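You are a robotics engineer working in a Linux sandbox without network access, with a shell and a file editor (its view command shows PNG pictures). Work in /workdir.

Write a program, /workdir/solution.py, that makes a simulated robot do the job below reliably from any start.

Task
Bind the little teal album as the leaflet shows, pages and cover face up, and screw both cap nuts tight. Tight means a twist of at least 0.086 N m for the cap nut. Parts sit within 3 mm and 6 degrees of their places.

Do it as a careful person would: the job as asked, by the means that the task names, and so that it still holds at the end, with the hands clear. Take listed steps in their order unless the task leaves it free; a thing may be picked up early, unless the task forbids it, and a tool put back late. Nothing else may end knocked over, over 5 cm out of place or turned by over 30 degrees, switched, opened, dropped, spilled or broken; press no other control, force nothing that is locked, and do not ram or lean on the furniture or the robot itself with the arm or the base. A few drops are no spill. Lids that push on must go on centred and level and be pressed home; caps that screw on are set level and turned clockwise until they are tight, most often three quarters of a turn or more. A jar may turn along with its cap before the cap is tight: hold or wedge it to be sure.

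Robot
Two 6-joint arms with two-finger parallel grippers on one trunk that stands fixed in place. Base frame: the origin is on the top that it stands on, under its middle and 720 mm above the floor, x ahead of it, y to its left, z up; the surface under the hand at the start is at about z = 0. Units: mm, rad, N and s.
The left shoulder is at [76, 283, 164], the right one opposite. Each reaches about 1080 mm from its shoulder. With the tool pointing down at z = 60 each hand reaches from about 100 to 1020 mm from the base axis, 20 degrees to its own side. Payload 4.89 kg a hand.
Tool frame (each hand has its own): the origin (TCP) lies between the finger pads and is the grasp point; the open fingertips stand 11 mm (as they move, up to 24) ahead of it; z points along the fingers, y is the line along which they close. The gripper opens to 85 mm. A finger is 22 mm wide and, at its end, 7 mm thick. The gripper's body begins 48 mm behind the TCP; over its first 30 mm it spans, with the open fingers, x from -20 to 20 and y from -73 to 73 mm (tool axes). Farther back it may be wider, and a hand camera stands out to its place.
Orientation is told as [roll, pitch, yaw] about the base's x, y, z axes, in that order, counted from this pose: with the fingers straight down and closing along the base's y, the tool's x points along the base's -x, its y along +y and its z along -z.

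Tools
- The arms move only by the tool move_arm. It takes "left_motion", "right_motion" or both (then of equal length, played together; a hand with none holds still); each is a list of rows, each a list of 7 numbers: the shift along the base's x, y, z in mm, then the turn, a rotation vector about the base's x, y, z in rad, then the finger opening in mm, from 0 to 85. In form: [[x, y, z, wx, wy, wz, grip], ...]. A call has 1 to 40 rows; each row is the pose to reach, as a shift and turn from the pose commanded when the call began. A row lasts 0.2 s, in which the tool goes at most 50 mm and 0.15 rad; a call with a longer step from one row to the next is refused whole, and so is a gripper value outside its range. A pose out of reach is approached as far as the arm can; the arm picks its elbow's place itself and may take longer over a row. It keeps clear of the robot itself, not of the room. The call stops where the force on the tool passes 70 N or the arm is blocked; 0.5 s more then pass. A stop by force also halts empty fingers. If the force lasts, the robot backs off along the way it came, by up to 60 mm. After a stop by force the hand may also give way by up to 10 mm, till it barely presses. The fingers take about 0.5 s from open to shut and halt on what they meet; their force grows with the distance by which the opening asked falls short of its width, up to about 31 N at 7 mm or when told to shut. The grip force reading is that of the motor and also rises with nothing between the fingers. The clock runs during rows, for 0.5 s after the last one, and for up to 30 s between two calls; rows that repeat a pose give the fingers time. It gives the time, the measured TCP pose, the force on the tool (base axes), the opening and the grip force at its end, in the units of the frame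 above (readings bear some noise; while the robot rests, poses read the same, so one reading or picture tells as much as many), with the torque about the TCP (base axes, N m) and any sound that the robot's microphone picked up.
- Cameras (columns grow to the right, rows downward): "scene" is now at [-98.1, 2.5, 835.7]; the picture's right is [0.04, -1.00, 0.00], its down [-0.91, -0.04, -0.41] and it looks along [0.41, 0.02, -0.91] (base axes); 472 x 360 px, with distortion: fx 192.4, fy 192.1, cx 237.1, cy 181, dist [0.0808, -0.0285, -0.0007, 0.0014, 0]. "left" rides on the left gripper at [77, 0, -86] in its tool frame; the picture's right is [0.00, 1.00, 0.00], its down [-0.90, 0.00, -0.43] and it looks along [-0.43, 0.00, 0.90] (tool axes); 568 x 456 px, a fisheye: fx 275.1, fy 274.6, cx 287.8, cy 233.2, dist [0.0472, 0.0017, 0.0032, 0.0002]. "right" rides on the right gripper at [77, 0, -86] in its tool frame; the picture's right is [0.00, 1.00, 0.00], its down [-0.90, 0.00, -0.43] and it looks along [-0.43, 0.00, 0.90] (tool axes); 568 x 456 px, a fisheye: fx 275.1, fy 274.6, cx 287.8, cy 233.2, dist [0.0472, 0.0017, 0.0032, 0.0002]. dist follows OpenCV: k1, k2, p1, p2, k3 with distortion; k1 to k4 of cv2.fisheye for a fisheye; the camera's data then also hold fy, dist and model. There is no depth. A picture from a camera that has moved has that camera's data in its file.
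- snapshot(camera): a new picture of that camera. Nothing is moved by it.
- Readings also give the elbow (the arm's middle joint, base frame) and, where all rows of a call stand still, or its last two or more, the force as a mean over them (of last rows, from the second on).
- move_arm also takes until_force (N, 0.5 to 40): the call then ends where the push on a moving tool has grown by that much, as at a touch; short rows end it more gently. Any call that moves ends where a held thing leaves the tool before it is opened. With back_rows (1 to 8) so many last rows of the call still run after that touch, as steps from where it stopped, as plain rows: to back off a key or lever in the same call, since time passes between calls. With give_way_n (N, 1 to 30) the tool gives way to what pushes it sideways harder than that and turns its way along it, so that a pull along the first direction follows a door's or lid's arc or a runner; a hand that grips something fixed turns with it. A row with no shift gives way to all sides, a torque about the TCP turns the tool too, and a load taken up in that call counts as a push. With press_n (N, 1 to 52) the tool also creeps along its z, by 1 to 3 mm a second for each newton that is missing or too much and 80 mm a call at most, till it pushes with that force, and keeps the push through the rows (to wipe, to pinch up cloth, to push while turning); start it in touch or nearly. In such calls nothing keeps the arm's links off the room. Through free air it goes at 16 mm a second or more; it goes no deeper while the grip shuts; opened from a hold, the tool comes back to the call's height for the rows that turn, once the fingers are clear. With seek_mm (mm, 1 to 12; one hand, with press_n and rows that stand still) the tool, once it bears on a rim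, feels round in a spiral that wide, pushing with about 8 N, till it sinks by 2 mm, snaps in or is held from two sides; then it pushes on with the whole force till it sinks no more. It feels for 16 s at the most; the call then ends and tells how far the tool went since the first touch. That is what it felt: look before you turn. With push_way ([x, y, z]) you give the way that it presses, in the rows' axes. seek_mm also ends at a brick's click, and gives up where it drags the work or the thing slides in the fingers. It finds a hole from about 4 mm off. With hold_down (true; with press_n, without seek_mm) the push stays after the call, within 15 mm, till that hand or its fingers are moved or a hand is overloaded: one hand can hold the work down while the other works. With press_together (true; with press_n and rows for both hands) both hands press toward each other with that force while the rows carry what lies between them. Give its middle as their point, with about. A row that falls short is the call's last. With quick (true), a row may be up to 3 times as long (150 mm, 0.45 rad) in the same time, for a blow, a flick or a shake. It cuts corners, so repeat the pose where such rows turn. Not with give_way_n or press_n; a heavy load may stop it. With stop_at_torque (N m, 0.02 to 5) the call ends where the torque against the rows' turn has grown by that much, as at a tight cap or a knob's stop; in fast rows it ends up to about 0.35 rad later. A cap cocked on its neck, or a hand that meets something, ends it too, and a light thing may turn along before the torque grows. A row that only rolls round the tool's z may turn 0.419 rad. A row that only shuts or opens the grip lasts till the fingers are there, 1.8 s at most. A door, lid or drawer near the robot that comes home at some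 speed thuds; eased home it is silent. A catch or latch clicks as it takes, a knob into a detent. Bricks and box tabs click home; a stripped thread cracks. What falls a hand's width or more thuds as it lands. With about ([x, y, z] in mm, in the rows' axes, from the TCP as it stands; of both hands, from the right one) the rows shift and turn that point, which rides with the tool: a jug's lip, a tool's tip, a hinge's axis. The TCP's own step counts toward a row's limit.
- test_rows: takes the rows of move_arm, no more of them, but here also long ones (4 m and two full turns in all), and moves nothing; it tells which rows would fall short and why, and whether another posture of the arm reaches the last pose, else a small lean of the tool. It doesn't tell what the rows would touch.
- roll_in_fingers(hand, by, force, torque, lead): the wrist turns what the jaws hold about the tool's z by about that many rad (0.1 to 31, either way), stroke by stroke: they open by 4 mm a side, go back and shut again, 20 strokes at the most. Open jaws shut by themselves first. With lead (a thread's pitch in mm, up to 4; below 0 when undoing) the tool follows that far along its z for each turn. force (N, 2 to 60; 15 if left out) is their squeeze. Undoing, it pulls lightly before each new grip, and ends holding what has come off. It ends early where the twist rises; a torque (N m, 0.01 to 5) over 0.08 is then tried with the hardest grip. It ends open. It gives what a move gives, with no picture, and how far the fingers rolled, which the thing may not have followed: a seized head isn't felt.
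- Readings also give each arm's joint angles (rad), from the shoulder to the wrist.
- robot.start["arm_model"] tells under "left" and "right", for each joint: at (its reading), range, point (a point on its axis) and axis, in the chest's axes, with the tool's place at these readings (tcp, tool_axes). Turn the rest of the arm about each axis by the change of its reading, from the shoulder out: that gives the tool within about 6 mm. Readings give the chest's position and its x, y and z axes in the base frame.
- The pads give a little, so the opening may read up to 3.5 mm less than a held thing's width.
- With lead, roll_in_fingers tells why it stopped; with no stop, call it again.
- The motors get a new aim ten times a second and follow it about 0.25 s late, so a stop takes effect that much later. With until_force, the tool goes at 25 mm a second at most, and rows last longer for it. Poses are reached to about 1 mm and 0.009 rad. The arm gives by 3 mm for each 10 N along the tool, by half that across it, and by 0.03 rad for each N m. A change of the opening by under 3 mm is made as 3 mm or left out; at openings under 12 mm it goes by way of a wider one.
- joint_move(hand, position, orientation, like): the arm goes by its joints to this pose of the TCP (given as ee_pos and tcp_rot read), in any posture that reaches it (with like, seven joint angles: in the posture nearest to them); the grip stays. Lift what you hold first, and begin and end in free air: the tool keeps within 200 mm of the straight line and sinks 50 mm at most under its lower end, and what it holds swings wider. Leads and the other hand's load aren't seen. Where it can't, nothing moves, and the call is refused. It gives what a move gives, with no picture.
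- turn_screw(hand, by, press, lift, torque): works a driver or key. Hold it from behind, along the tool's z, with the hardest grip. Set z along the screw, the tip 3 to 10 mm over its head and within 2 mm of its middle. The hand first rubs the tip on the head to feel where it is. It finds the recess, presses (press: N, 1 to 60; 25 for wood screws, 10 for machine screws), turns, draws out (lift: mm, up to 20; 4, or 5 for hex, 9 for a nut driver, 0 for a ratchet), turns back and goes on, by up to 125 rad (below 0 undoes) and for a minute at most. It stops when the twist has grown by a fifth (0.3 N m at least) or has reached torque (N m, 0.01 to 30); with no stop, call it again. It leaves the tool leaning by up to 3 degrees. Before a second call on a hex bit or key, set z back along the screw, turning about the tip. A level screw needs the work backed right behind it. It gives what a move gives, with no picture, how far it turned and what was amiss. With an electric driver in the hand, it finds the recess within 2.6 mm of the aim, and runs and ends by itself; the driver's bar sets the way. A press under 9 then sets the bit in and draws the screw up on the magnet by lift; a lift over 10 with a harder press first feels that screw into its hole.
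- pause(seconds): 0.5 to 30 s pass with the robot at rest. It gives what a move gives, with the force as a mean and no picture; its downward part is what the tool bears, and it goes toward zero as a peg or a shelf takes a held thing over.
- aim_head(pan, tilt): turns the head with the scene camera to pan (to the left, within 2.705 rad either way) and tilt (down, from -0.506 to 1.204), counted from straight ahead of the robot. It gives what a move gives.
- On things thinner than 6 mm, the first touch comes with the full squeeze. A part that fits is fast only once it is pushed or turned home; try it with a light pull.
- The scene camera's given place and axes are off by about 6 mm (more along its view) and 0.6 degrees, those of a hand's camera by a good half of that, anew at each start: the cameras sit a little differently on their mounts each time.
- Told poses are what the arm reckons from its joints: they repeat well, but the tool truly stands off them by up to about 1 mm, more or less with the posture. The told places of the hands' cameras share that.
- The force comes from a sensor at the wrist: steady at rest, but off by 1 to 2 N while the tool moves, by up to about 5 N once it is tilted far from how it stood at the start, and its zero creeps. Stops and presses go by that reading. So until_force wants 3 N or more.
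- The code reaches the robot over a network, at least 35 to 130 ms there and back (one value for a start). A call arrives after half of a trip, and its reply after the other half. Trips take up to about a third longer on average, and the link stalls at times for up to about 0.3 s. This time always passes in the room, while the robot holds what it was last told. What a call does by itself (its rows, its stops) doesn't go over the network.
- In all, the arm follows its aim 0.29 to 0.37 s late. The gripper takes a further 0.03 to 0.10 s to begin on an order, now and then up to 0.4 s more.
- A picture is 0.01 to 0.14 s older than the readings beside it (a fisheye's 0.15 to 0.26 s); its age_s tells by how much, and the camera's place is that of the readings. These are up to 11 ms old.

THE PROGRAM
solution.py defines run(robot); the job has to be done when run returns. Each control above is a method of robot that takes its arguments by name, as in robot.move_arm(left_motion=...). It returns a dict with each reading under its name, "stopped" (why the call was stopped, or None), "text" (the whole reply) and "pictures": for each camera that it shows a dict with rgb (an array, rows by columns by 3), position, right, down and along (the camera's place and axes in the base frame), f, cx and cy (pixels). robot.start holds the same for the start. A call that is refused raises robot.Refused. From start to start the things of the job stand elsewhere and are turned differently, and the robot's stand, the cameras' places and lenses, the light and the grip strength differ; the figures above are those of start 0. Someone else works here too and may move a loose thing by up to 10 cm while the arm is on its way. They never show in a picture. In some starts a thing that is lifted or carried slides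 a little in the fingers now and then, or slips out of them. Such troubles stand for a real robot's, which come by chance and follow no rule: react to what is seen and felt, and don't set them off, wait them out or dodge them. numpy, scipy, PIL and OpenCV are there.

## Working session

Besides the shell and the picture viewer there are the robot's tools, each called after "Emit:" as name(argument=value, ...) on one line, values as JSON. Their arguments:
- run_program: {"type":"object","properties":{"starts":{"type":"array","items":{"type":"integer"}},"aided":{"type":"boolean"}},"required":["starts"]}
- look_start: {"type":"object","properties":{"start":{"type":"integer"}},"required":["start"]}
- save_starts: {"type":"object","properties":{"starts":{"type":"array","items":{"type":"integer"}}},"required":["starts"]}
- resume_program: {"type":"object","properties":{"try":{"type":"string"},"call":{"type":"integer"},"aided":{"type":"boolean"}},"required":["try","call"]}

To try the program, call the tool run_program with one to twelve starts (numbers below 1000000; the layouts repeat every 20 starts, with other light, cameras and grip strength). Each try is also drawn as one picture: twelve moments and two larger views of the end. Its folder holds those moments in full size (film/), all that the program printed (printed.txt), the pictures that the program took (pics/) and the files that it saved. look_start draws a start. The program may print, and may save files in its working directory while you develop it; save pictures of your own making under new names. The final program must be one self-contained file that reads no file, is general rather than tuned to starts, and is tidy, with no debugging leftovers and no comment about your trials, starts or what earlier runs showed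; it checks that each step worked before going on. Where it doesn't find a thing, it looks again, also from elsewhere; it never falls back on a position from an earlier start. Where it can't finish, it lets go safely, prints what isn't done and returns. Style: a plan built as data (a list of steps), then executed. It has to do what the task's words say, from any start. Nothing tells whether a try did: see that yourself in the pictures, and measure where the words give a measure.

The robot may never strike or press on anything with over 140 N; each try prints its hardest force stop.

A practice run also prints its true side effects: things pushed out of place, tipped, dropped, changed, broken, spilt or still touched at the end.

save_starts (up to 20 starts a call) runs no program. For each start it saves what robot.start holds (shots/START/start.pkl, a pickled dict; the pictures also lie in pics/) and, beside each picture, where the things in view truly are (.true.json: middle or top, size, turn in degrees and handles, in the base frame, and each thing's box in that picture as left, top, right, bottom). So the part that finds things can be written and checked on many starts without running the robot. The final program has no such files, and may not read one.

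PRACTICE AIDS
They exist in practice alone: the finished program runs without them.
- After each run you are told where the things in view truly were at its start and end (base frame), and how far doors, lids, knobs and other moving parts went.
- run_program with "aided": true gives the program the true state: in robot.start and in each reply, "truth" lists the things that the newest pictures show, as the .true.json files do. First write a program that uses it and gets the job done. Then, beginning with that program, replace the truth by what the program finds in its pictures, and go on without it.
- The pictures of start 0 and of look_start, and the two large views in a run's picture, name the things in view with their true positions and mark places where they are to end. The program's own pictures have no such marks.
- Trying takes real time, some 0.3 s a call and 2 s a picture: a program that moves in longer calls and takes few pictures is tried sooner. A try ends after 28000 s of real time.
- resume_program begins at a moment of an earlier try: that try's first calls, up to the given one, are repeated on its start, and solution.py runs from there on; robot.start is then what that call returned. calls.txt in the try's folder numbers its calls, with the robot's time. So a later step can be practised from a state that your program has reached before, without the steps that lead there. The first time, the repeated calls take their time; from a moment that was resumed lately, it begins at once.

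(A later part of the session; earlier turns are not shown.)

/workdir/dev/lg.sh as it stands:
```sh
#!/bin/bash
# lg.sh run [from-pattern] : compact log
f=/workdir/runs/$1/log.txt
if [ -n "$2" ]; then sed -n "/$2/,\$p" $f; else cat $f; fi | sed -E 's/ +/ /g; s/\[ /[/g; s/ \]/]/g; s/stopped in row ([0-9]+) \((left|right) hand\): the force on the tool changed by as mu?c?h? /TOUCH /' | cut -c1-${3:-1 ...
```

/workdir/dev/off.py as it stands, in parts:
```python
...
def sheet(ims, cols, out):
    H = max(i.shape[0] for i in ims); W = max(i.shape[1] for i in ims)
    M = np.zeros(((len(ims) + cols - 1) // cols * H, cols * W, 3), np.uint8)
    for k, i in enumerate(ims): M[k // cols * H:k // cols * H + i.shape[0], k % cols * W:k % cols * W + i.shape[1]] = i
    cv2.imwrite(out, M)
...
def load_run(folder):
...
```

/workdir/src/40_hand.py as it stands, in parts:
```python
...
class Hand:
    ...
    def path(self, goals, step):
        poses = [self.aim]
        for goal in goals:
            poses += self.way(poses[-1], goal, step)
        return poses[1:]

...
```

```bash
cd /workdir; ls runs | tail -25; for s in 32 52 67; do echo == $s; dev/lg.sh 050_start$s | grep -n "push\|DRAG\|wipe\|MISHAP\|=====" | tail -32 | cut -c1-170; done
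```

```text
048_start28
048_start29
048_start31
048_start32
048_start34
048_start36
049_start26
049_start28
049_start29
049_start32
049_start37
049_start39
049_start45
049_start48
049_start51
050_start32
050_start37
050_start45
050_start51
050_start52
050_start57
050_start58
050_start59
050_start67
050_start98
== 32
179:[101] ===== thread the pink page onto the posts
201:[113] MISHAP the pink page did not stay on the posts
208:[117] push spacer strip [338.42 -76.09 35.45] hd -90.16 lean [0. -0.] by [37.37 -37.58 0.] DRAG
211:[117] wipe None [375.77 -113.61 30.] hd -90.16 lean [0.1 0.1] [-3.5, 2.0, 5.9]
213:[118] MISHAP the spacer strip had to be pushed clear first
219:[122] push pink page [299.49 -150.41 47.31] hd -90.49 lean [0. -0.] by [0.45 53. -0.] 
224:[123] MISHAP the pink page had to be pushed clear first
237:[129] MISHAP the pink page had to be taken off the album first
264:[143] ===== thread the spacer strip onto the posts
270:[147] push spacer strip [316.78 -139.73 34.14] hd 179.96 lean [0. -0.] by [28. -0.02 -0.] 
276:[148] MISHAP the spacer strip had to be pushed clear first
283:[153] push spacer strip [336.92 3.39 34.14] hd 93.65 lean [0. -0.] by [3.38 -52.89 -0.] 
288:[154] MISHAP the spacer strip had to be pushed clear first
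301:[160] MISHAP the fingers did not take hold of the spacer strip
308:[165] push spacer strip [350.86 -162.58 33.18] hd -179.65 lean [-0.1 20.1] by [-0.51 83. 0.] 
313:[166] MISHAP the spacer strip had to be pushed clear first
319:[171] push spacer strip [343.09 -63.33 34.88] hd 90.41 lean [0. -0.] by [28. 0.2 0.] DRAG
322:[171] wipe None [370.87 -62.81 30.2] hd 90.33 lean [-0. 0.1] [-1.1, -0.2, 1.9]
324:[172] MISHAP the spacer strip had to be pushed clear first
331:[177] push spacer strip [343.23 -63.43 35.08] hd -89.49 lean [0. -0.] by [28. 0.25 0.] DRAG
334:[177] wipe None [371.17 -63.71 30.5] hd -89.19 lean [0.2 0.] [-1.4, 0.2, 2.1]
337:[178] MISHAP the spacer strip had to be pushed clear first
345:[183] MISHAP there is no room to grasp the spacer strip
350:[186] MISHAP there is no room to grasp the spacer strip
355:[189] MISHAP there is no room to grasp the spacer strip
360:[192] MISHAP there is no room to grasp the spacer strip
365:[195] MISHAP there is no room to grasp the spacer strip
370:[198] MISHAP there is no room to grasp the spacer strip
375:[201] MISHAP there is no room to grasp the spacer strip
380:[204] MISHAP there is no room to grasp the spacer strip
384:[207] MISHAP there is no room to grasp the spacer strip
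389:[210] MISHAP there is no room to grasp the spacer strip
== 52
86:[50] ===== thread the spacer strip onto the posts
114:[66] MISHAP the spacer strip did not stay on the posts
133:[77] ===== thread the pink page onto the posts
151:[86] MISHAP the pink page did not stay on the posts
156:[88] push pink page [302.4 8.4 45.94] hd 90.30 lean [0. -0.] by [0.28 -53. 0.] 
161:[89] MISHAP the pink page had to be pushed clear first
172:[95] MISHAP the pink page had to be taken off the album first
195:[107] ===== thread the spacer strip onto the posts
200:[111] push spacer strip [339.4 6.48 33.64] hd 89.91 lean [0. -0.] by [-0.13 -83. 0.] 
205:[112] MISHAP the spacer strip had to be pushed clear first
211:[117] push spacer strip [339.51 -74.82 34.76] hd 90.00 lean [0. -0.] by [19.8 19.8 0.] DRAG
214:[117] wipe None [358.45 -55.66 29.7] hd 90.22 lean [-0.2 0.3] [-4.5, -5.2, 6.6]
216:[118] MISHAP the spacer strip had to be pushed clear first
222:[123] push spacer strip [340.04 -74.58 35.15] hd -89.98 lean [0. -0.] by [28. 0.01 0.] DRAG
225:[123] wipe None [367.95 -74.66 30.] hd -89.70 lean [-0.1 0.1] [-2.6, -0.9, 3.5]
227:[124] MISHAP the spacer strip had to be pushed clear first
233:[129] push spacer strip [340.2 -74.65 34.63] hd 90.00 lean [0. -0.] by [19.8 19.8 0.] DRAG
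236:[129] wipe None [359.45 -55.06 29.7] hd 90.10 lean [-0.2 0.1] [-3.4, -3.7, 5.2]
238:[130] MISHAP the spacer strip had to be pushed clear first
244:[135] push spacer strip [340.78 -154.48 33.64] hd -89.96 lean [0. -0.] by [-0.05 83. -0.] 
249:[136] MISHAP the spacer strip had to be pushed clear first
255:[141] MISHAP there is no room to grasp the spacer strip
259:[144] MISHAP there is no room to grasp the spacer strip
263:[147] MISHAP there is no room to grasp the spacer strip
267:[150] MISHAP there is no room to grasp the spacer strip
271:[153] MISHAP there is no room to grasp the spacer strip
275:[156] MISHAP there is no room to grasp the spacer strip
279:[159] MISHAP there is no room to grasp the spacer strip
283:[162] MISHAP there is no room to grasp the spacer strip
287:[165] MISHAP there is no room to grasp the spacer strip
291:[168] MISHAP there is no room to grasp the spacer strip
296:[171] MISHAP there is no room to grasp the spacer strip
== 67
69:[40] MISHAP the fingers did not take hold of the yellow page
74:[44] push yellow page [302.19 -71.49 49.64] hd 89.98 lean [0. -0.] by [-113. 0.05 0.] DRAG
77:[44] wipe None [190.18 -70.9 23.6] hd 89.99 lean [0.2 -0.2] [3.4, -1.8, 5.2]
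79:[45] MISHAP the yellow page had to be pushed clear first
90:[50] MISHAP the fingers did not take hold of the yellow page
95:[54] push yellow page [302.15 8.41 45.99] hd 89.98 lean [0. -0.] by [-0.01 -28. -0.] 
100:[55] MISHAP the yellow page had to be pushed clear first
110:[60] MISHAP the fingers did not take hold of the yellow page
122:[66] MISHAP the yellow page had to be taken off the album first
148:[79] ===== thread the spacer strip onto the posts
170:[92] MISHAP the spacer strip did not stay on the posts
174:[95] push spacer strip [312.57 -7.95 38.14] hd -179.40 lean [0. -0.] by [28. 0.3 -0.] 
179:[96] MISHAP the spacer strip had to be pushed clear first
200:[109] ===== thread the pink page onto the posts
220:[120] MISHAP the pink page did not stay on the posts
242:[131] ===== thread the spacer strip onto the posts
245:[133] MISHAP there is no room to grasp the spacer strip
249:[136] MISHAP there is no room to grasp the spacer strip
254:[139] MISHAP there is no room to grasp the spacer strip
258:[142] MISHAP there is no room to grasp the spacer strip
264:[145] MISHAP there is no room to grasp the spacer strip
268:[148] MISHAP there is no room to grasp the spacer strip
273:[151] MISHAP there is no room to grasp the spacer strip
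277:[154] MISHAP there is no room to grasp the spacer strip
281:[157] MISHAP there is no room to grasp the spacer strip
286:[160] MISHAP there is no room to grasp the spacer strip
290:[163] MISHAP there is no room to grasp the spacer strip
294:[166] MISHAP there is no room to grasp the spacer strip
298:[169] MISHAP there is no room to grasp the spacer strip
302:[172] MISHAP there is no room to grasp the spacer strip
308:[175] MISHAP there is no room to grasp the spacer strip
312:[178] MISHAP there is no room to grasp the spacer strip
```

```bash
cd /workdir; cat src/40_hand.py
```

```text
# ---------------------------------------------------------------- the hands

WRIST_BEHIND, WRIST_OFFSET, WRIST_LINK = 242.0, 134.0, 100.0
WRIST_NEAREST, FOLD_NEAREST = 205.0, 156.0
WRIST_SWEEP = 2.85
HARDEST_GRIP = 60.0


class Hand:
    """One arm with its gripper and camera."""

    def __init__(self, robot, name):
        self.robot, self.name = robot, name
        self.side = 1 if name == "left" else -1
        self.base = np.array(robot.start["arm_model"][name]["point"][0][:2])
        self.shoulder_height = robot.start["chest position"][2]
        self.reply = robot.start
        self.bias = np.zeros(3)
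        self.aim = self.pose
        self.grip = 85.0
        self.eye = Eye(inverse(self.pose) @ told_camera(robot.start["pictures"][name]))
        self.sightings = []
        self.jig = None      # the back cover's pose, as this hand measures it
        self.unsure = False  # whether that has to be measured anew
        self.load = None     # the part in the fingers, with its pose in the tool frame
        self.outlook = None  # the view of the board's end from where this hand waits

    def reading(self, what):
        return self.reply[f"{self.name}_{what}"]

    @property
    def pose(self):
        axes = Rotation.from_euler("xyz", self.reading("tcp_rot")).as_matrix() @ FINGERS_DOWN
        return frame(self.reading("ee_pos") + self.bias, axes)

    @property
    def opening(self):
        return self.reading("opening")

    def wrist_place(self, tool):
        return tool[:2, 3] - WRIST_BEHIND * tool[:2, 2] - self.base

    def wrist_angle(self, tool):
        """How far the last joint stands from the middle of its range, and the arm's pan."""
        x, y = self.wrist_place(tool)
        pan = np.arctan2(y, x) + self.side * np.arcsin(min(1.0, WRIST_OFFSET / np.hypot(x, y)))
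        return wrapped(yaw_and_lean(tool)[0] - pan), pan

    def upright_over(self, spot):
        """The fingers straight down at the spot, with the wrist in the middle of its range."""
        return tool_pose(spot, self.wrist_angle(frame(spot, FINGERS_DOWN))[1])

    def fold(self, tool):
        """The distance from the shoulder to the forearm's end."""
        pan = self.wrist_angle(tool)[1]
        ahead = np.array([np.cos(pan), np.sin(pan), 0])
        end = tool[:3, 3] - WRIST_BEHIND * tool[:3, 2] + WRIST_LINK * unit(np.cross(np.cross(UP, ahead), tool[:3, 2]))
        return np.hypot(ahead[:2] @ (end[:2] - self.base), end[2] - self.shoulder_height)

    def reaches(self, tool, spare=0.0):
        return np.hypot(*self.wrist_place(tool)) > WRIST_NEAREST + spare and self.fold(tool) > FOLD_NEAREST + spare \
            and abs(self.wrist_angle(tool)[0]) < WRIST_SWEEP - 0.03 * spare

    def hull(self, tool, opening=None):
        """Points round the gripper, the camera and the load, with the tool at this pose."""
        points = [finger_points(self.grip if opening is None else opening), BODY_POINTS]
        return placed(tool, np.vstack(points + ([self.load.box().corners()] if self.load else [])))

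    def way(self, start, goal, step, turn_step=0.13):
        """Poses along the straight line, turning the way that the wrist's range allows."""
        yaws = [sum(self.wrist_angle(pose)) for pose in (start, goal)]
        leans = [yaw_and_lean(pose)[1] for pose in (start, goal)]
        angle = np.hypot(yaws[1] - yaws[0], np.linalg.norm(leans[1] - leans[0]))
        shift = goal[:3, 3] - start[:3, 3]
        count = int(np.ceil(max(np.linalg.norm(shift) / step, angle / turn_step, 0.5)))
        return [tool_pose(start[:3, 3] + t * shift, yaws[0] + t * (yaws[1] - yaws[0]),
                          leans[0] + t * (leans[1] - leans[0])) for t in np.arange(1, count + 1) / count]

    def path(self, goals, step):
        poses = [self.aim]
        for goal in goals:
            poses += self.way(poses[-1], goal, step)
        return poses[1:]

    def rows(self, poses):
        rows, turned = [], np.zeros(3)
        for pose in poses:
            vector = turn_between(self.aim, pose)
            turned = min(vector, vector - 2 * np.pi * unit(vector), key=lambda way: np.linalg.norm(way - turned))
            rows.append([*map(float, pose[:3, 3] - self.aim[:3, 3]), *map(float, turned), float(self.grip)])
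        return {f"{self.name}_motion": rows}

    def can_follow(self, goals):
        """Whether the arm can go through these poses without meeting the robot or a joint's end."""
        poses = self.path(goals, 25.0)
        poses = poses[::-int(np.ceil(len(poses) / 40))][::-1]
        return "fall short" not in self.robot.test_rows(**self.rows(poses))["text"]

    def play(self, poses, **options):
        """Run through the poses. Gives the reason for a stop, or None."""
        while poses:
            count = 1
            while count < min(len(poses), 40) and np.linalg.norm(turn_between(self.aim, poses[count])) < 2.7:
                count += 1
            self.reply = self.robot.move_arm(**self.rows(poses[:count]), **options)
            self.aim, poses = poses[count - 1], poses[count:]
            miss = self.pose[:3, 3] - self.aim[:3, 3]
            if self.reply["stopped"] or np.linalg.norm(miss) > 6:
                self.aim = self.pose
                return self.reply["stopped"] or "fell short"
            if not options:
                self.aim = frame(self.aim[:3, 3] + 0.3 * miss,
                                 turn(0.3 * turn_between(self.aim, self.pose)) @ self.aim[:3, :3])
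        return None

    def move(self, *goals, grip=None, step=40.0):
        """Move through free air and come to rest."""
        self.grip = self.grip if grip is None else grip
        poses = self.path(goals, step)
        stopped = self.play(poses + poses[-1:] * 2)
        if stopped:
            raise Mishap(f"the {self.name} hand was stopped: {stopped}")

    def feel(self, goal, force=3.0, step=1.0):
        """Move slowly toward the goal; True if something was touched on the way."""
        stopped = self.play(self.path([goal], step), until_force=force)
        note("feel", stopped and stopped[:70], desc(self.pose), self.reading("force"))  #DEV
        return stopped is not None

    def settle(self, goal, grip=None):
        """Come down to this pose, and again if the arm stops beside it."""
        nudge = np.zeros(3)
        for _ in range(4):
            self.move(shifted(goal, nudge + UP * 3), shifted(goal, nudge), grip=grip, step=4.0)
            miss = (goal - self.pose)[:3, 3] * (1, 1, 0)
            if np.linalg.norm(miss) < 0.45:
                return
            nudge += 0.5 * miss

    def wipe(self, *shifts):
        """Move sideways through these shifts, pressing down on what is under the fingertips; True if stopped."""
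        poses = self.path([shifted(self.aim, shift) for shift in shifts], 3.5)
        self.play([self.aim] * 4 + poses + poses[-1:] * 2, press_n=5.0, push_way=[0.0, 0.0, -1.0])
        note("wipe", self.reply["stopped"], desc(self.pose), self.reading("force"))  #DEV
        self.aim = self.pose
        return bool(self.reply["stopped"])

    def roll(self, angle, torque):
        """Screw on what stands between the fingers. Gives the angle turned and the torque it withstood."""
        self.reply = self.robot.roll_in_fingers(hand=self.name, by=angle, force=HARDEST_GRIP,
                                                torque=torque, lead=THREAD_PITCH)
        self.aim, self.grip, self.load = self.pose, self.opening, None
        stopped = self.reply["stopped"] or ""
        note("roll", self.reply["fingers rolled"], self.reply["strokes"], torque, stopped, desc(self.pose), self.reply.get("sounds", ""))  #DEV
        slipped = re.search(r"at about ([\d.]+) N m", stopped)
        if stopped and not slipped and "torque asked for" not in stopped:
            raise Mishap(f"the {self.name} hand could not turn the cap nut: {stopped}")
        return self.reply["fingers rolled"], float(slipped[1]) if slipped else torque if stopped else 0.0

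        self.grip = opening
        self.play([self.aim] * 4)

    @property
    def holding(self):
        return self.load is not None and self.opening > self.grip + 1.2

    def look(self):
        picture = self.robot.snapshot(camera=self.name)["pictures"][self.name]
        self.sightings.append((shifted(self.pose, -self.bias), told_camera(picture)))
        return View(picture, self.eye, self.opening)

    def reconcile(self):
        """Tie the pose readings to the cameras' told places, which are the steadier of the two."""
        system = np.vstack([np.hstack([tool[:3, :3], np.eye(3)]) for tool, _ in self.sightings])
        gaps = np.concatenate([camera[:3, 3] - tool[:3, 3] for tool, camera in self.sightings])
        found = np.linalg.solve(system.T @ system + np.diag([0, 0, 0, 0.1, 0.1, 1.0]), system.T @ gaps)
        axes = Rotation.from_matrix([tool[:3, :3].T @ camera[:3, :3] for tool, camera in self.sightings])
        self.eye.mount = frame(found[:3], axes.mean().as_matrix())
        self.aim, self.bias = shifted(self.aim, found[3:] - self.bias), found[3:]
```

```bash
cd /workdir; dev/lg.sh 050_start32 | sed -n 300,345p; ls runs/050_start32 | head; ls runs/050_start32/film
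```

```text
[160] gripped opening 9.2 force 0.1 [-0.3, 0.4, 2.0] short -0.76
[160] MISHAP the fingers did not take hold of the spacer strip
 <cp 17 t=1075.8>
[161] board watch ['left'] [0.29 0.54 0.] hd 0.09 lean [0. 0.] 0.8 0.87 [1. 0.68 1. nan]
[163] album right pink page [300.99 -64.41 16.3] hd -89.72 lean [-0. -0.] [0.82, 0.16]
[163] posts [0.45 0.09 0.48 0.09] [-0.38 0.39 -0.42 -1.45] [0.67, 0.63]
[164] shifted spacer strip [342.53 -83.36 11.15] hd -86.29 lean [1.4 1.3] to [343.8 -82.88 11.4] hd -90.08 lean [2.2 0.2] 0.99
[165] inspect spacer strip [343.74 -82.64 11.23] hd -89.65 lean [1.3 0.5] 1.0 
[165] push spacer strip [350.86 -162.58 33.18] hd -179.65 lean [-0.1 20.1] by [-0.51 83. 0.] 
[165] feel None [351.07 -162.71 37.] hd -179.71 lean [-0.1 20.3] [-1.3, 0.2, 1.6]
[165] feel None [351.17 -162.71 32.6] hd -179.71 lean [-0.1 20.3] [-1.8, 0.6, 1.3]
[165] feel TOUCH [350.87 -137.51 33.] hd -179.71 lean [-0.1 20.3] [-1.9, 0.3, 1.2]
[166] found spacer strip [342.87 -63.88 11.61] hd -89.33 lean [0.8 12.2] 1.0
[166] MISHAP the spacer strip had to be pushed clear first
 <cp 18 t=1119.2>
[167] board watch ['left'] [0.35 0.54 0.] hd 0.11 lean [0. 0.] 0.8 1.0 [1. 1. 1. nan]
[169] album right pink page [300.92 -64.21 16.3] hd -89.77 lean [-0. -0.] [0.85, 0.15]
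[169] posts [0.56 0.33 0.51 0.33] [-0.31 0.65 -0.14 -1.79] [0.63, 0.65]
[171] inspect spacer strip [343.09 -63.33 11.24] hd -89.59 lean [0.1 10.9] 1.0 
[171] push spacer strip [343.09 -63.33 34.88] hd 90.41 lean [0. -0.] by [28. 0.2 0.] DRAG
[171] feel None [343.47 -63.21 39.3] hd 90.33 lean [-0. 0.1] [-0.9, 0.2, 2.4]
[171] feel None [343.07 -63.41 35.] hd 90.33 lean [-0. 0.1] [-1.1, -0.3, 4.4]
[171] wipe None [370.87 -62.81 30.2] hd 90.33 lean [-0. 0.1] [-1.1, -0.2, 1.9]
[172] found spacer strip [343.25 -62.94 14.3] hd 90.30 lean [2.2 8.2] 0.99
[172] MISHAP the spacer strip had to be pushed clear first
 <cp 19 t=1178.4>
[173] board watch ['left'] [0.31 0.61 -0.] hd 0.10 lean [0. 0.] 0.8 1.0 [1. 1. 1. nan]
[175] album right pink page [301.1 -64.5 16.3] hd -89.80 lean [-0. -0.] [0.84, 0.16]
[175] posts [0.8 -0.15 0.76 -0.15] [-0.01 0.08 -0.38 -1.16] [0.65, 0.64]
[176] shifted spacer strip [343.25 -62.94 14.3] hd 90.30 lean [2.2 8.2] to [343.2 -63.43 11.4] hd 90.45 lean [-0.1 11.9] 1.0
[177] inspect spacer strip [343.23 -63.43 11.44] hd 90.51 lean [-0.2 10.4] 1.0 
[177] push spacer strip [343.23 -63.43 35.08] hd -89.49 lean [0. -0.] by [28. 0.25 0.] DRAG
[177] feel None [342.77 -63.61 38.8] hd -89.19 lean [0.2 0.] [-1.3, 0.2, 1.9]
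[177] feel TOUCH [343.07 -63.31 35.3] hd -89.19 lean [0.2 0.] [-0.8, -0.1, 2.5]
[177] wipe None [371.17 -63.71 30.5] hd -89.19 lean [0.2 0.] [-1.4, 0.2, 2.1]
[178] shifted cap nut [246.88 -39.52 20.1] hd 90.00 lean [-0. -0.] to [250.22 -42.35 19.95] hd 135.00 lean [-0. -0.] 0.83
[178] found spacer strip [343.43 -63.78 13.62] hd -89.47 lean [-1.7 7.1] 0.99
[178] MISHAP the spacer strip had to be pushed clear first
 <cp 20 t=1229.9>
[179] board watch ['left'] [0.39 0.46 0.] hd 0.08 lean [0. 0.] 0.8 1.0 [1. 1. 1. nan]
[181] album right pink page [301.2 -64.16 16.3] hd -89.80 lean [-0. -0.] [0.85, 0.16]
[181] posts [0.69 0.52 0.7 0.52] [-0.08 0.66 -0.16 -1.02] [0.71, 0.69]
[182] shifted spacer strip [343.43 -63.78 13.62] hd -89.47 lean [-1.7 7.1] to [343.23 -63.15 11.48] hd -89.55 lean [0.1 11.3] 1.0
[183] shifted cap nut [250.22 -42.35 19.95] hd 135.00 lean [-0. -0.] to [246.34 -39.08 19.51] hd 135.00 lean [-0. -0.] 0.9
[183] inspect spacer strip [343.13 -63.15 11.38] hd -89.49 lean [0. 10.7] 1.0 
[183] MISHAP there is no room to grasp the spacer strip
calls.txt
cases.pkl
film
film.png
log.txt
meta.pkl
pics
printed.txt
solution.py
states.pkl
00_0s.png
01_44s.png
02_110s.png
03_184s.png
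04_283s.png
05_392s.png
06_491s.png
07_681s.png
08_957s.png
09_1180s.png
10_1384s.png
11_1602s.png
```

```bash
cd /workdir; cat src/10_geometry.py; cat dev/miss.py; cat dev/st.py; cat /tmp/t.py
```

```text
"""Bind the teal album: stack its leaves on the two posts and screw the cap nuts tight.

Everything is located with the hand cameras, by fitting the parts' known outlines to the
pictures. Lengths are in mm and angles in rad; a pose is a 4 x 4 matrix in the base frame.
"""
import itertools
import re
from collections import Counter
from dataclasses import dataclass, replace
from functools import cache, cached_property

import cv2
import numpy as np
from scipy.spatial.transform import Rotation


class Mishap(Exception):
    """Something went amiss that another try may put right."""


# ---------------------------------------------------------------- geometry

UP = np.array([0.0, 0.0, 1.0])
FINGERS_DOWN = np.diag([-1.0, 1.0, -1.0])
inverse = np.linalg.inv


def frame(origin=(0, 0, 0), axes=np.eye(3)):
    pose = np.eye(4)
    pose[:3, :3], pose[:3, 3] = axes, origin
    return pose


def placed(pose, points):
    """Points given in a pose's own axes, in the outer frame."""
    return np.asarray(points, float) @ pose[:3, :3].T + pose[:3, 3]


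def turn(vector):
    return Rotation.from_rotvec(vector).as_matrix()


def turn_between(first, second):
    return Rotation.from_matrix(second[:3, :3] @ first[:3, :3].T).as_rotvec()


def shifted(pose, shift):
    return frame(pose[:3, 3] + shift, pose[:3, :3])


def at_height(pose, z):
    return frame((pose[0, 3], pose[1, 3], z), pose[:3, :3])


def level(origin, heading):
    return frame(origin, turn(UP * heading))


def unit(vectors):
    return vectors / (np.linalg.norm(vectors, axis=-1, keepdims=True) + 1e-12)


def wrapped(angle):
    return (angle + np.pi) % (2 * np.pi) - np.pi


def lean_to(direction):
    """The smallest turn that takes the vertical to this direction."""
    return unit(np.cross(UP, direction)) * np.arccos(np.clip(direction[2], -1, 1))


def tilt_of(pose):
    return float(np.arccos(min(1.0, abs(pose[2, 2]))))


def heading_of(pose):
    return float(np.arctan2(pose[1, 0], pose[0, 0]))


def tool_pose(origin, yaw, lean=(0, 0, 0)):
    """Fingers down, then leaned, then turned about the vertical."""
    return frame(origin, turn(UP * yaw) @ turn(lean) @ FINGERS_DOWN)


def yaw_and_lean(tool):
    lean = lean_to(-tool[:3, 2])
    yaw = heading_of(turn(-lean) @ tool[:3, :3] @ FINGERS_DOWN)
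    return yaw, turn(-UP * yaw) @ lean


def advanced(tool, distance):
    return tool @ frame((0, 0, distance))


def grid(*axes):
    return np.array(list(itertools.product(*axes)), float)


def ring(count):
    angles = np.arange(count) * 2 * np.pi / count
    return np.stack([np.cos(angles), np.sin(angles), 0 * angles], 1)


@dataclass
class Box:
    pose: np.ndarray
    half: np.ndarray

    @staticmethod
    def spanning(pose, x, y, z):
        limits = np.array([x, y, z], float)
        return Box(pose @ frame(limits.mean(1)), np.ptp(limits, axis=1) / 2)

    def distance(self, points):
        """Distance of the points from the box, negative inside it."""
        beyond = np.abs(placed(inverse(self.pose), points)) - self.half
        return np.linalg.norm(np.maximum(beyond, 0), axis=-1) + np.minimum(beyond.max(-1), 0)

    def widened(self, margin):
        return Box(self.pose, self.half + (margin, margin, 0))

    def corners(self):
        return placed(self.pose, grid((-1, 1), (-1, 1), (-1, 1)) * self.half)

    def entry(self, starts, rays):
        """After how many ray lengths each ray enters the box; infinite where it misses."""
        starts, rays = placed(inverse(self.pose), starts), rays @ self.pose[:3, :3] + 1e-9
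        first, second = (-self.half - starts) / rays, (self.half - starts) / rays
        enter, leave = np.minimum(first, second).max(-1), np.maximum(first, second).min(-1)
        return np.where((enter < leave) & (enter > 0), enter, np.inf)


# ---------------------------------------------------------------- the kit

@dataclass(frozen=True)
class Kind:
    """A part's shape. Its frame lies in the middle of its top face: x along it, y toward
    the spine, z up. Its tint is its colour as seen beside the grey of the board; `pallor`
    tells how far its edges show by brightness rather than by colour. A round part has
    `bevels`: how far below its top and above its foot its wall ends."""
    name: str
    length: float
    width: float
    thickness: float
    tint: tuple
    pallor: float
    hole_y: float = None
    relief: float = 0.0
    bevels: tuple = None


BACK = Kind("back cover", 134, 57, 3, (-0.59, 0.02, -0.03), 0.1)
FRONT = Kind("front cover", 134, 57, 3, (-0.59, 0.02, -0.03), 0.15, hole_y=20)
YELLOW = Kind("yellow page", 130, 56, 2, (0.22, -0.90, 0.41), 0.4, hole_y=20, relief=3)
PINK = Kind("pink page", 130, 56, 2, (0.33, 0.05, 0.50), 0.6, hole_y=20, relief=3)
CREAM = Kind("cream page", 130, 56, 2, (0.11, -0.16, 0.72), 1.0, hole_y=20)
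SPACER = Kind("spacer strip", 130, 14, 3, (0.25, -0.32, 0.27), 0.7, hole_y=0)
NUT = Kind("cap nut", 18, 18, 12, (0.32, -1.15, -0.15), 1.0, bevels=(3.5, 1.5))
UPTURNED_NUT = replace(NUT, bevels=(0.3, 3.0))
POST = Kind("post", 5, 5, 9, (0.25, -1.0, 0.1), 1.0, bevels=(0.0, 0.0))
BOARD = Kind("board", 880, 240, 6, (0.0, 0.0, 0.0), 0.3)

HOLE_X, HOLE_RADIUS, HOLE_PLAY = 40.0, 3.1, 0.6
POST_Y, POST_HEIGHT = 20.0, 24.0
POST_TIPS = grid((-HOLE_X, HOLE_X), [POST_Y], [POST_HEIGHT])
NUT_DOME, THREAD_PITCH = NUT.bevels[0], 0.8
LEAFLET_LENGTH, LEAFLET_DEPTH, LEAFLET_HEIGHT, LEAFLET_LEAN = 420.0, 193.0, 300.0, 0.44

# The board's make: where the back cover sits in its frame, and its rests (x, y, length).
JIG_Y = -40.0
RESTS = [(side * x, 55, 50) for side in (-1, 1) for x in (120, 220)] + [
    (-290, 45, 50), (-390, 45, 50), (280, -50, 50), (380, -50, 50),
    (290, 50, 12), (390, 50, 12), (-120, -50, 12), (-220, -50, 12)]
REST_WIDTH, REST_HEIGHT = 8.0, 10.0


@dataclass(eq=False)
class Part:
    kind: Kind
    pose: np.ndarray
    score: float = 0.0
    failures: int = 0
    tipped: int = 0    # a nut's quarter turns from upright; its pose is level even so, with x along a lying axis

    @property
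    def middle(self):
        return self.pose[:3, 3]

    def box(self):
        kind = self.kind
        return Box.spanning(self.pose, (-kind.length / 2, kind.length / 2),
                            (-kind.width / 2, kind.width / 2), (-kind.thickness, kind.relief))

    def underside(self):
        kind = self.kind
        if kind is NUT:
            return placed(self.pose, ring(12) * kind.width / 2 - UP * kind.thickness)
        return placed(self.pose, grid(np.linspace(-0.5, 0.5, 27) * kind.length,
                                      np.linspace(-0.5, 0.5, 9) * kind.width, [-kind.thickness]))

    def holes(self):
        return placed(self.pose, grid((-HOLE_X, HOLE_X), [self.kind.hole_y], [0]))


# ---------------------------------------------------------------- the gripper

FINGER_WIDTH, FINGER_THICKNESS = 22.0, 7.0


def tip_reach(opening):
    """How far the fingertips stand ahead of the TCP: they swing on an arc."""
    return np.sqrt(53.5 ** 2 - ((opening - 14) / 2) ** 2) - 29.4


@cache
def finger_points(opening):
    """Points on the fingers' tips and outer sides, in the tool frame."""
    gap, tip = opening / 2, tip_reach(opening)
    across = np.linspace(-0.5, 0.5, 5) * FINGER_WIDTH
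    profile = ((0, 0), (FINGER_THICKNESS / 2, 0), (FINGER_THICKNESS, 0), (11, 14), (15, 24), (21, 34))
    return np.array([(x, side * (gap + out), tip - back)
                     for side in (-1, 1) for out, back in profile for x in across])


BODY_POINTS = np.vstack([
    grid((-20, 20), (-73, -40, 40, 73), (-45, -75)),
    grid((60, 100), (-22, 22), (-72, -115)),
    grid((-42, 0, 42), (-42, 0, 42), (-100, -160, -220, -280)),
])



_lower = Job.lower_onto_posts
_N = {}
def _miss(self, hand):
    rng = _T.setdefault('rng', np.random.default_rng(int(abs(self.robot.start['left_ee_pos'][0]) * 10 + self.robot.start['pictures']['left']['f'] * 1000)))
    step = _T['step']; _N[step] = _N.get(step, 0) + 1
    if _N[step] > 1:
        return _lower(self, hand)
    load = hand.load; kind = load.kind
    seats = [self.seat(hand, kind) @ frame(axes=turn(UP * a)) for a in ((0, np.pi) if kind is SPACER else (0,))]
    seat = min(seats, key=lambda seat: abs(hand.wrist_angle(seat @ inverse(load.pose))[0]))
    over = at_height(inverse(hand.jig) @ seat, POST_HEIGHT + kind.thickness + 2.5)
    mode = rng.choice(['beside', 'onehole', 'ontop', 'half'], p=[0.35, 0.3, 0.2, 0.15])
    if kind is SPACER and rng.random() < 0.45: mode = 'spine'
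    side = rng.choice([-1, 1]); pivot = frame((side * HOLE_X, POST_Y, 0))
    if mode == 'beside': off = frame((rng.uniform(-5, 5), -rng.uniform(11.2, 14), 0))
    elif mode == 'spine': off = frame((rng.uniform(-15, 15), rng.uniform(12, 22), 0))
    elif mode == 'ontop': off = frame((side * rng.uniform(4, 8), rng.uniform(-3, 3), 0))
    else: off = pivot @ frame(axes=turn(UP * side * (rng.uniform(0.145, 0.17) if mode == 'onehole' else rng.uniform(0.05, 0.08)))) @ inverse(pivot)
    note('MISS', mode, kind.name, desc(off))
    over = off @ over
    self.carry_to_album(hand, shifted(over, UP * (DROOP + 12)))
    self.line_up(hand, hand.jig @ over)
    hand.feel(shifted(hand.aim, UP * (hand.jig[2, 3] + self.bench.crest + 0.8 - hand.hull(hand.pose)[:, 2].min())))
Job.lower_onto_posts = _miss
del PLAN[7:9]
from off import *
mod.note=lambda *a:None; mod.desc=desc
KINDS={k.name:k for k in (BACK,FRONT,YELLOW,PINK,CREAM,SPACER,NUT)}
def mkhand(n):
    h=Hand.__new__(Hand); h.name=n; h.side=1 if n=='left' else -1; h.base=np.array([60,420*h.side]); h.grip=85.; h.shoulder_height=163.9; h.load=None
    return h
def state(run,cp):
    st=pickle.loads(pickle.load(open(f'/workdir/runs/{run}/states.pkl','rb'))[cp])
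    up=lambda t: Part(KINDS[t[0]],*t[1:])
    B=Bench(st['board'],st['leaflet'],[YELLOW,SPACER,PINK,SPACER,CREAM,FRONT,NUT,NUT])
    for t in st['bound']: B.bind(up(t))
    B.loose=[up(t) for t in st['loose']]
    return B,[mkhand('left'),mkhand('right')],st
import sys; sys.path.insert(0,'/workdir/dev')
from st import *
import itertools
B,H,st=state('049_start51',14)
p=B.lying(SPACER)[0]; print(desc(p.pose))
for h in H[1:]:
    h.aim=tool_pose((300,0,200),0)
    for tried in ([], [np.array([0,113.,0])]*3):
        t=time.time()
        for tool,shift,d in itertools.islice(pushes(B,h,p,tried),5): print(h.name,desc(tool),shift,d,round(time.time()-t,1))
for run,cp in (('049_start32',None),('049_start37',None)):
    S=pickle.load(open(f'/workdir/runs/{run}/states.pkl','rb'))
    for k in range(len(S)):
        B,H,st=state(run,k)
        c=[p for p in B.on_album() if p.kind is CREAM]
        if c and len(B.bound)==4:
            c[0].failures=0
            g=best_grasp(B,H[1],c[0]); print(run,k,desc(c[0].pose),g and (desc(g.tool),g.grounded,round(g.cost,2)))
```

```bash
cd /workdir; ls runs/050_start32/pics | tail -5; ls runs/050_start32/pics | grep -c png; ls runs/050_start32/pics | grep "^18[0-3]"; cat dev/off.py | head -60
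```

```text
827_right.png
831_right.json
831_right.png
832_left.json
832_left.png
225
182_right.json
182_right.png
"""offline helpers"""
import pickle, glob, sys, time, types
import numpy as np, cv2
src = ''.join(open(f).read() for f in sorted(glob.glob('/workdir/src/*.py')))
mod = types.ModuleType('sol'); sys.modules['sol'] = mod
exec(compile(src, 'sol', 'exec'), mod.__dict__)
globals().update({k: v for k, v in mod.__dict__.items() if not k.startswith('__')})
np.set_printoptions(precision=2, suppress=True, linewidth=200)
def mkview(d, eye):
    v = View.__new__(View); v.__dict__.update(d); v.rgb = v.rgb.astype(np.float32); v.eye = eye
    return v
def load(f):
    d = pickle.load(open(f, 'rb'))
    for n in ('left', 'right'):
        eye = Eye(d[n]['mount']); d[n]['eye'] = eye
        for k in ('survey', 'cal'): d[n][k] = [mkview(x, eye) for x in d[n][k]]
        eye.learn_grey(d[n]['survey'])
    return d
def draw(view, parts=(), scale=1, hide=False, crop=None, screens=()):
    im = np.clip(view.rgb, 0, 255).astype(np.uint8)[..., ::-1].copy()
    im = cv2.resize(im, None, fx=scale, fy=scale, interpolation=cv2.INTER_CUBIC)
    allp = []
    for kind, pose in parts:
        p = outline(kind, pose, view)[0]; s = view.sees(p, screens)
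        for q, ok in zip((view.project(p) + 0.5) * scale - 0.5, s):
            if abs(q).max() < 1e4: cv2.circle(im, tuple(int(x * 16) for x in q), 12, (0, 0, 255) if ok else (255, 0, 0), -1, cv2.LINE_AA, 4); allp.append(q)
    if hide:
        for b in view.gripper():
            c = placed(b.pose, grid((-1, 1), (-1, 1), (-1, 1)) * b.half)
            for i in range(8):
                for j in range(i):
                    if bin(i ^ j).count('1') == 1:
                        q = view.project(np.linspace(c[i], c[j], 12)) * scale
                        cv2.polylines(im, [q.astype(np.int32)], False, (0, 255, 0), 1)
    if crop and allp:
        c = np.median(allp, 0).astype(int); w, h = crop
        x0 = int(np.clip(c[0] - w // 2, 0, im.shape[1] - w)); y0 = int(np.clip(c[1] - h // 2, 0, im.shape[0] - h))
        im = im[y0:y0 + h, x0:x0 + w]
    return im[::-1, ::-1] if False else im
def sheet(ims, cols, out):
    H = max(i.shape[0] for i in ims); W = max(i.shape[1] for i in ims)
    M = np.zeros(((len(ims) + cols - 1) // cols * H, cols * W, 3), np.uint8)
    for k, i in enumerate(ims): M[k // cols * H:k // cols * H + i.shape[0], k % cols * W:k % cols * W + i.shape[1]] = i
    cv2.imwrite(out, M)
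def desc(p): return f"{p[:3,3]} hd {np.degrees(heading_of(p)):.2f} lean {np.degrees(lean_to(p[:3,2]))[:2]}"
def load_run(folder):
    d = pickle.load(open(folder + '/meta.pkl', 'rb'))
    eyes = {}
    for n, e in d['eyes'].items():
        eyes[n] = Eye(e['mount']); eyes[n].__dict__.update(e)
    files = sorted((f for f in glob.glob(folder + '/pics/*.png') if not f.split('/')[-1].startswith('000_') and 'scene' not in f), key=lambda f: int(f.split('/')[-1].split('_')[0]))
    import os
    if os.path.exists(folder + '/cases.pkl'):
        skip = {c['n'] + k for k, c in enumerate(pickle.load(open(folder + '/cases.pkl', 'rb')))}
        files = [f for k, f in enumerate(files) if k not in skip]
    V = []; files = files[len(files) - len(d['views']):]
    for x, f in zip(d['views'], files):
        x = dict(x); x['rgb'] = cv2.imread(f)[..., ::-1]; x.pop('grey', None)
        v = mkview(x, eyes[x['hand']]); v.file = f; V.append(v)
    return V, d['extra']
```

```bash
cd /workdir; cat > /tmp/v.py <<'E'
import sys; sys.path.insert(0,'/workdir/dev')
from off import *
V,_=load_run('/workdir/runs/'+sys.argv[1])
idx=[int(a) for a in sys.argv[2:]]
ims=[cv2.resize(cv2.imread(V[i].file),None,fx=1.3,fy=1.3,interpolation=cv2.INTER_CUBIC) for i in idx]
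sheet(ims,2,'/workdir/a.png')
E
python3 /tmp/v.py 050_start32 167 169 170 171
```

```text
(no output)
```

View /workdir/a.png

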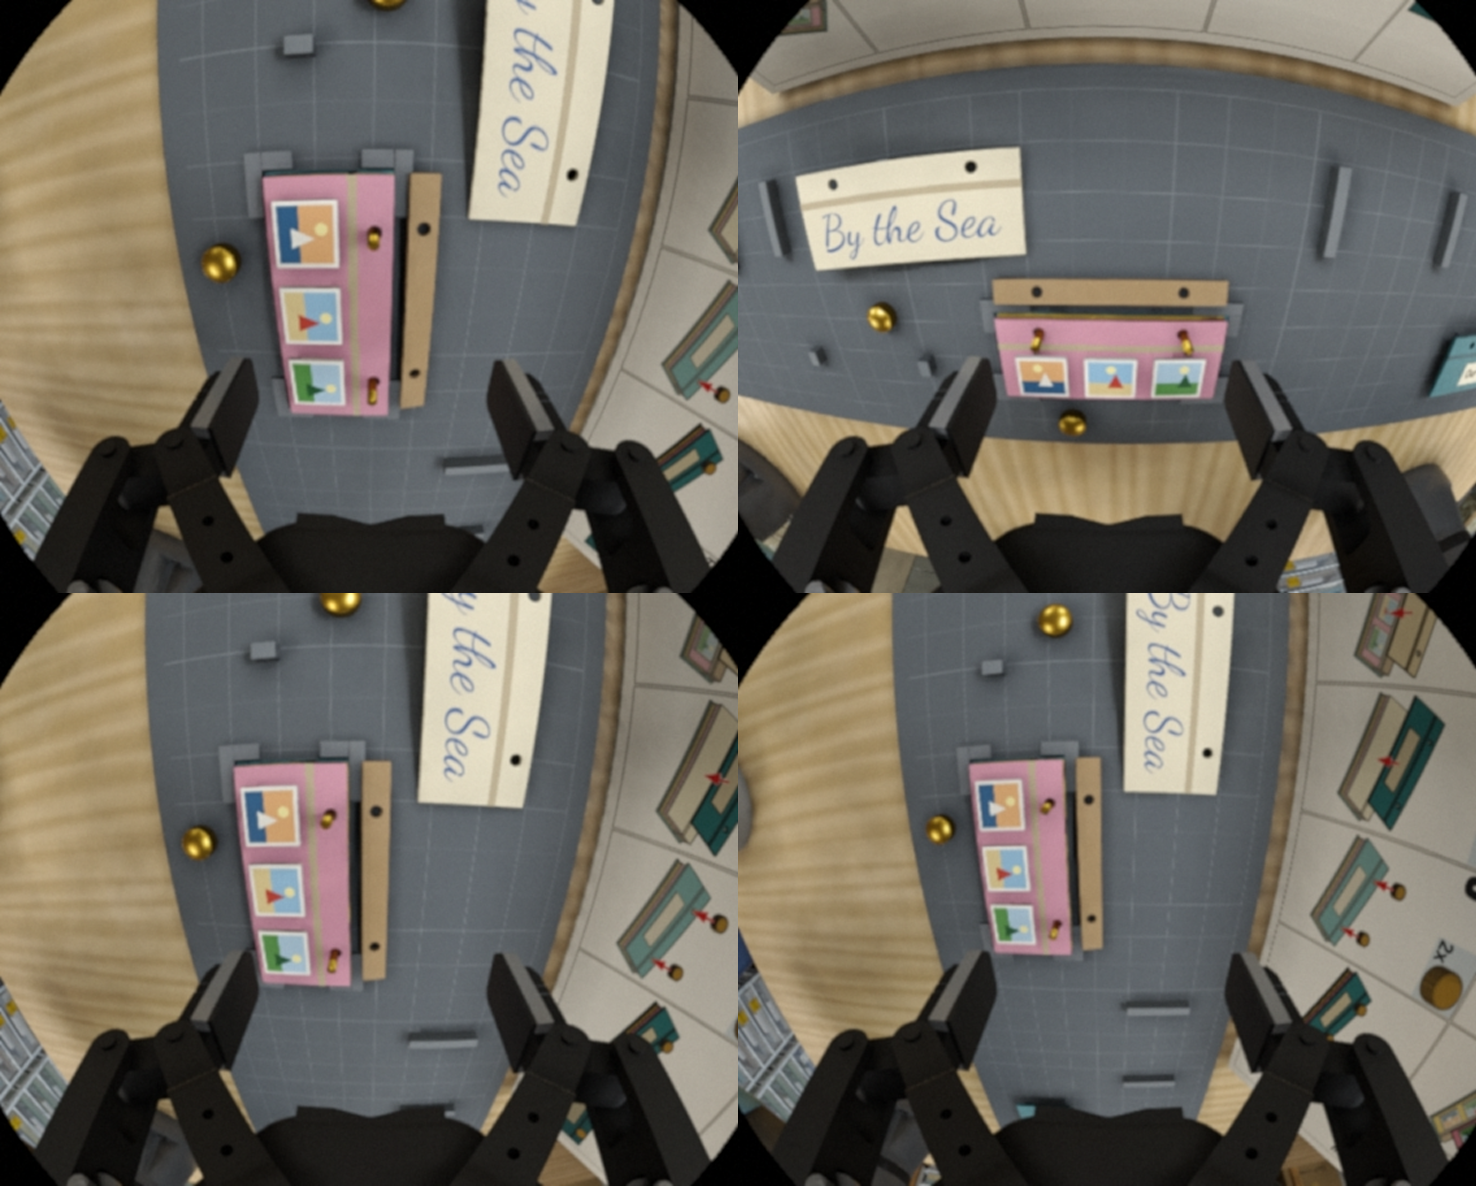

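```bash
cd /workdir; for r in runs/050_*; do n=$(basename $r); dev/lg.sh $n | grep -A7 "DRAG" | grep "DRAG\|found\|shifted" | cut -c1-130 | sed "s/^/$n /"; done; dev/lg.sh 050_start37 | grep -n -B6 -A6 "70 N\|passed" | cut -c1-200 | head -60
```

```text
050_start32 [117] push spacer strip [338.42 -76.09 35.45] hd -90.16 lean [0. -0.] by [37.37 -37.58 0.] DRAG
050_start32 [118] found spacer strip [338.63 -76.96 13.4] hd 89.92 lean [-0.6 15.4] 0.98
050_start32 [171] push spacer strip [343.09 -63.33 34.88] hd 90.41 lean [0. -0.] by [28. 0.2 0.] DRAG
050_start32 [172] found spacer strip [343.25 -62.94 14.3] hd 90.30 lean [2.2 8.2] 0.99
050_start32 [177] push spacer strip [343.23 -63.43 35.08] hd -89.49 lean [0. -0.] by [28. 0.25 0.] DRAG
050_start32 [178] shifted cap nut [246.88 -39.52 20.1] hd 90.00 lean [-0. -0.] to [250.22 -42.35 19.95] hd 135.00 lean [-0. -0.] 0.83
050_start32 [178] found spacer strip [343.43 -63.78 13.62] hd -89.47 lean [-1.7 7.1] 0.99
050_start37 [117] push spacer strip [339.04 -53.46 34.87] hd -90.09 lean [0. -0.] by [28. -0.04 0.] DRAG
050_start37 [118] found spacer strip [339.44 -53.69 12.23] hd -90.06 lean [-1. 17.] 1.0
050_start37 [129] push spacer strip [339.28 -53.69 34.59] hd 89.85 lean [0. -0.] by [28. -0.07 0.] DRAG
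050_start37 [130] found spacer strip [339.39 -53.46 11.12] hd 89.77 lean [0.2 11.5] 0.97
050_start37 [135] push spacer strip [339.75 -53.44 34.7] hd -90.14 lean [0. -0.] by [28. -0.07 0.] DRAG
050_start37 [136] found spacer strip [340.46 -53.66 12.75] hd -89.99 lean [-1.3 11.] 1.0
050_start37 [141] push spacer strip [340.37 -53.41 34.28] hd 89.88 lean [0. -0.] by [-0.25 -113. 0.] DRAG
050_start37 [142] found spacer strip [347.1 -82.95 9.56] hd -88.30 lean [1. -1.8] 1.0
050_start37 [164] push spacer strip [339.07 -72.1 34.72] hd -90.14 lean [0. -0.] by [28. -0.07 0.] DRAG
050_start37 [165] found spacer strip [339.42 -71.62 11.82] hd -90.15 lean [-0.6 12.2] 0.98
050_start45 [27] push yellow page [300.09 -68.39 49.17] hd 89.94 lean [0. -0.] by [-58.63 58.75 0.] DRAG
050_start45 [28] found yellow page [299.84 -68.16 25.16] hd -90.25 lean [-0.3 -29.8] 0.9
050_start45 [32] push yellow page [300.03 -68.16 49.37] hd 89.89 lean [0. -0.] by [-58.81 -58.57 0.] DRAG
050_start45 [33] found yellow page [299.99 -67.99 25.3] hd -90.20 lean [-0.4 -29.6] 0.93
050_start52 [117] push spacer strip [339.51 -74.82 34.76] hd 90.00 lean [0. -0.] by [19.8 19.8 0.] DRAG
050_start52 [118] found spacer strip [339.62 -74.38 11.61] hd 89.92 lean [0.4 17.6] 1.0
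050_start52 [123] push spacer strip [340.04 -74.58 35.15] hd -89.98 lean [0. -0.] by [28. 0.01 0.] DRAG
050_start52 [124] found spacer strip [339.99 -74.5 11.29] hd -90.02 lean [-0.1 12.9] 1.0
050_start52 [129] push spacer strip [340.2 -74.65 34.63] hd 90.00 lean [0. -0.] by [19.8 19.8 0.] DRAG
050_start52 [130] found spacer strip [340.59 -74.4 11.45] hd 89.97 lean [0.4 11.7] 1.0
050_start67 [29] push yellow page [302.27 -71.82 49.71] hd 89.95 lean [0. -0.] by [-113. 0.09 0.] DRAG
050_start67 [30] found yellow page [301.69 -71.28 25.48] hd -90.13 lean [-0.2 -31.4] 0.84
050_start67 [34] push yellow page [302.09 -71.67 49.67] hd 90.01 lean [0. -0.] by [-113. -0.03 0.] DRAG
050_start67 [35] found yellow page [301.57 -71.49 25.37] hd -90.20 lean [-0.4 -31.4] 0.84
050_start67 [44] push yellow page [302.19 -71.49 49.64] hd 89.98 lean [0. -0.] by [-113. 0.05 0.] DRAG
050_start67 [45] found yellow page [301.73 -71.51 25.17] hd -90.22 lean [-0.4 -31.7] 0.84
```

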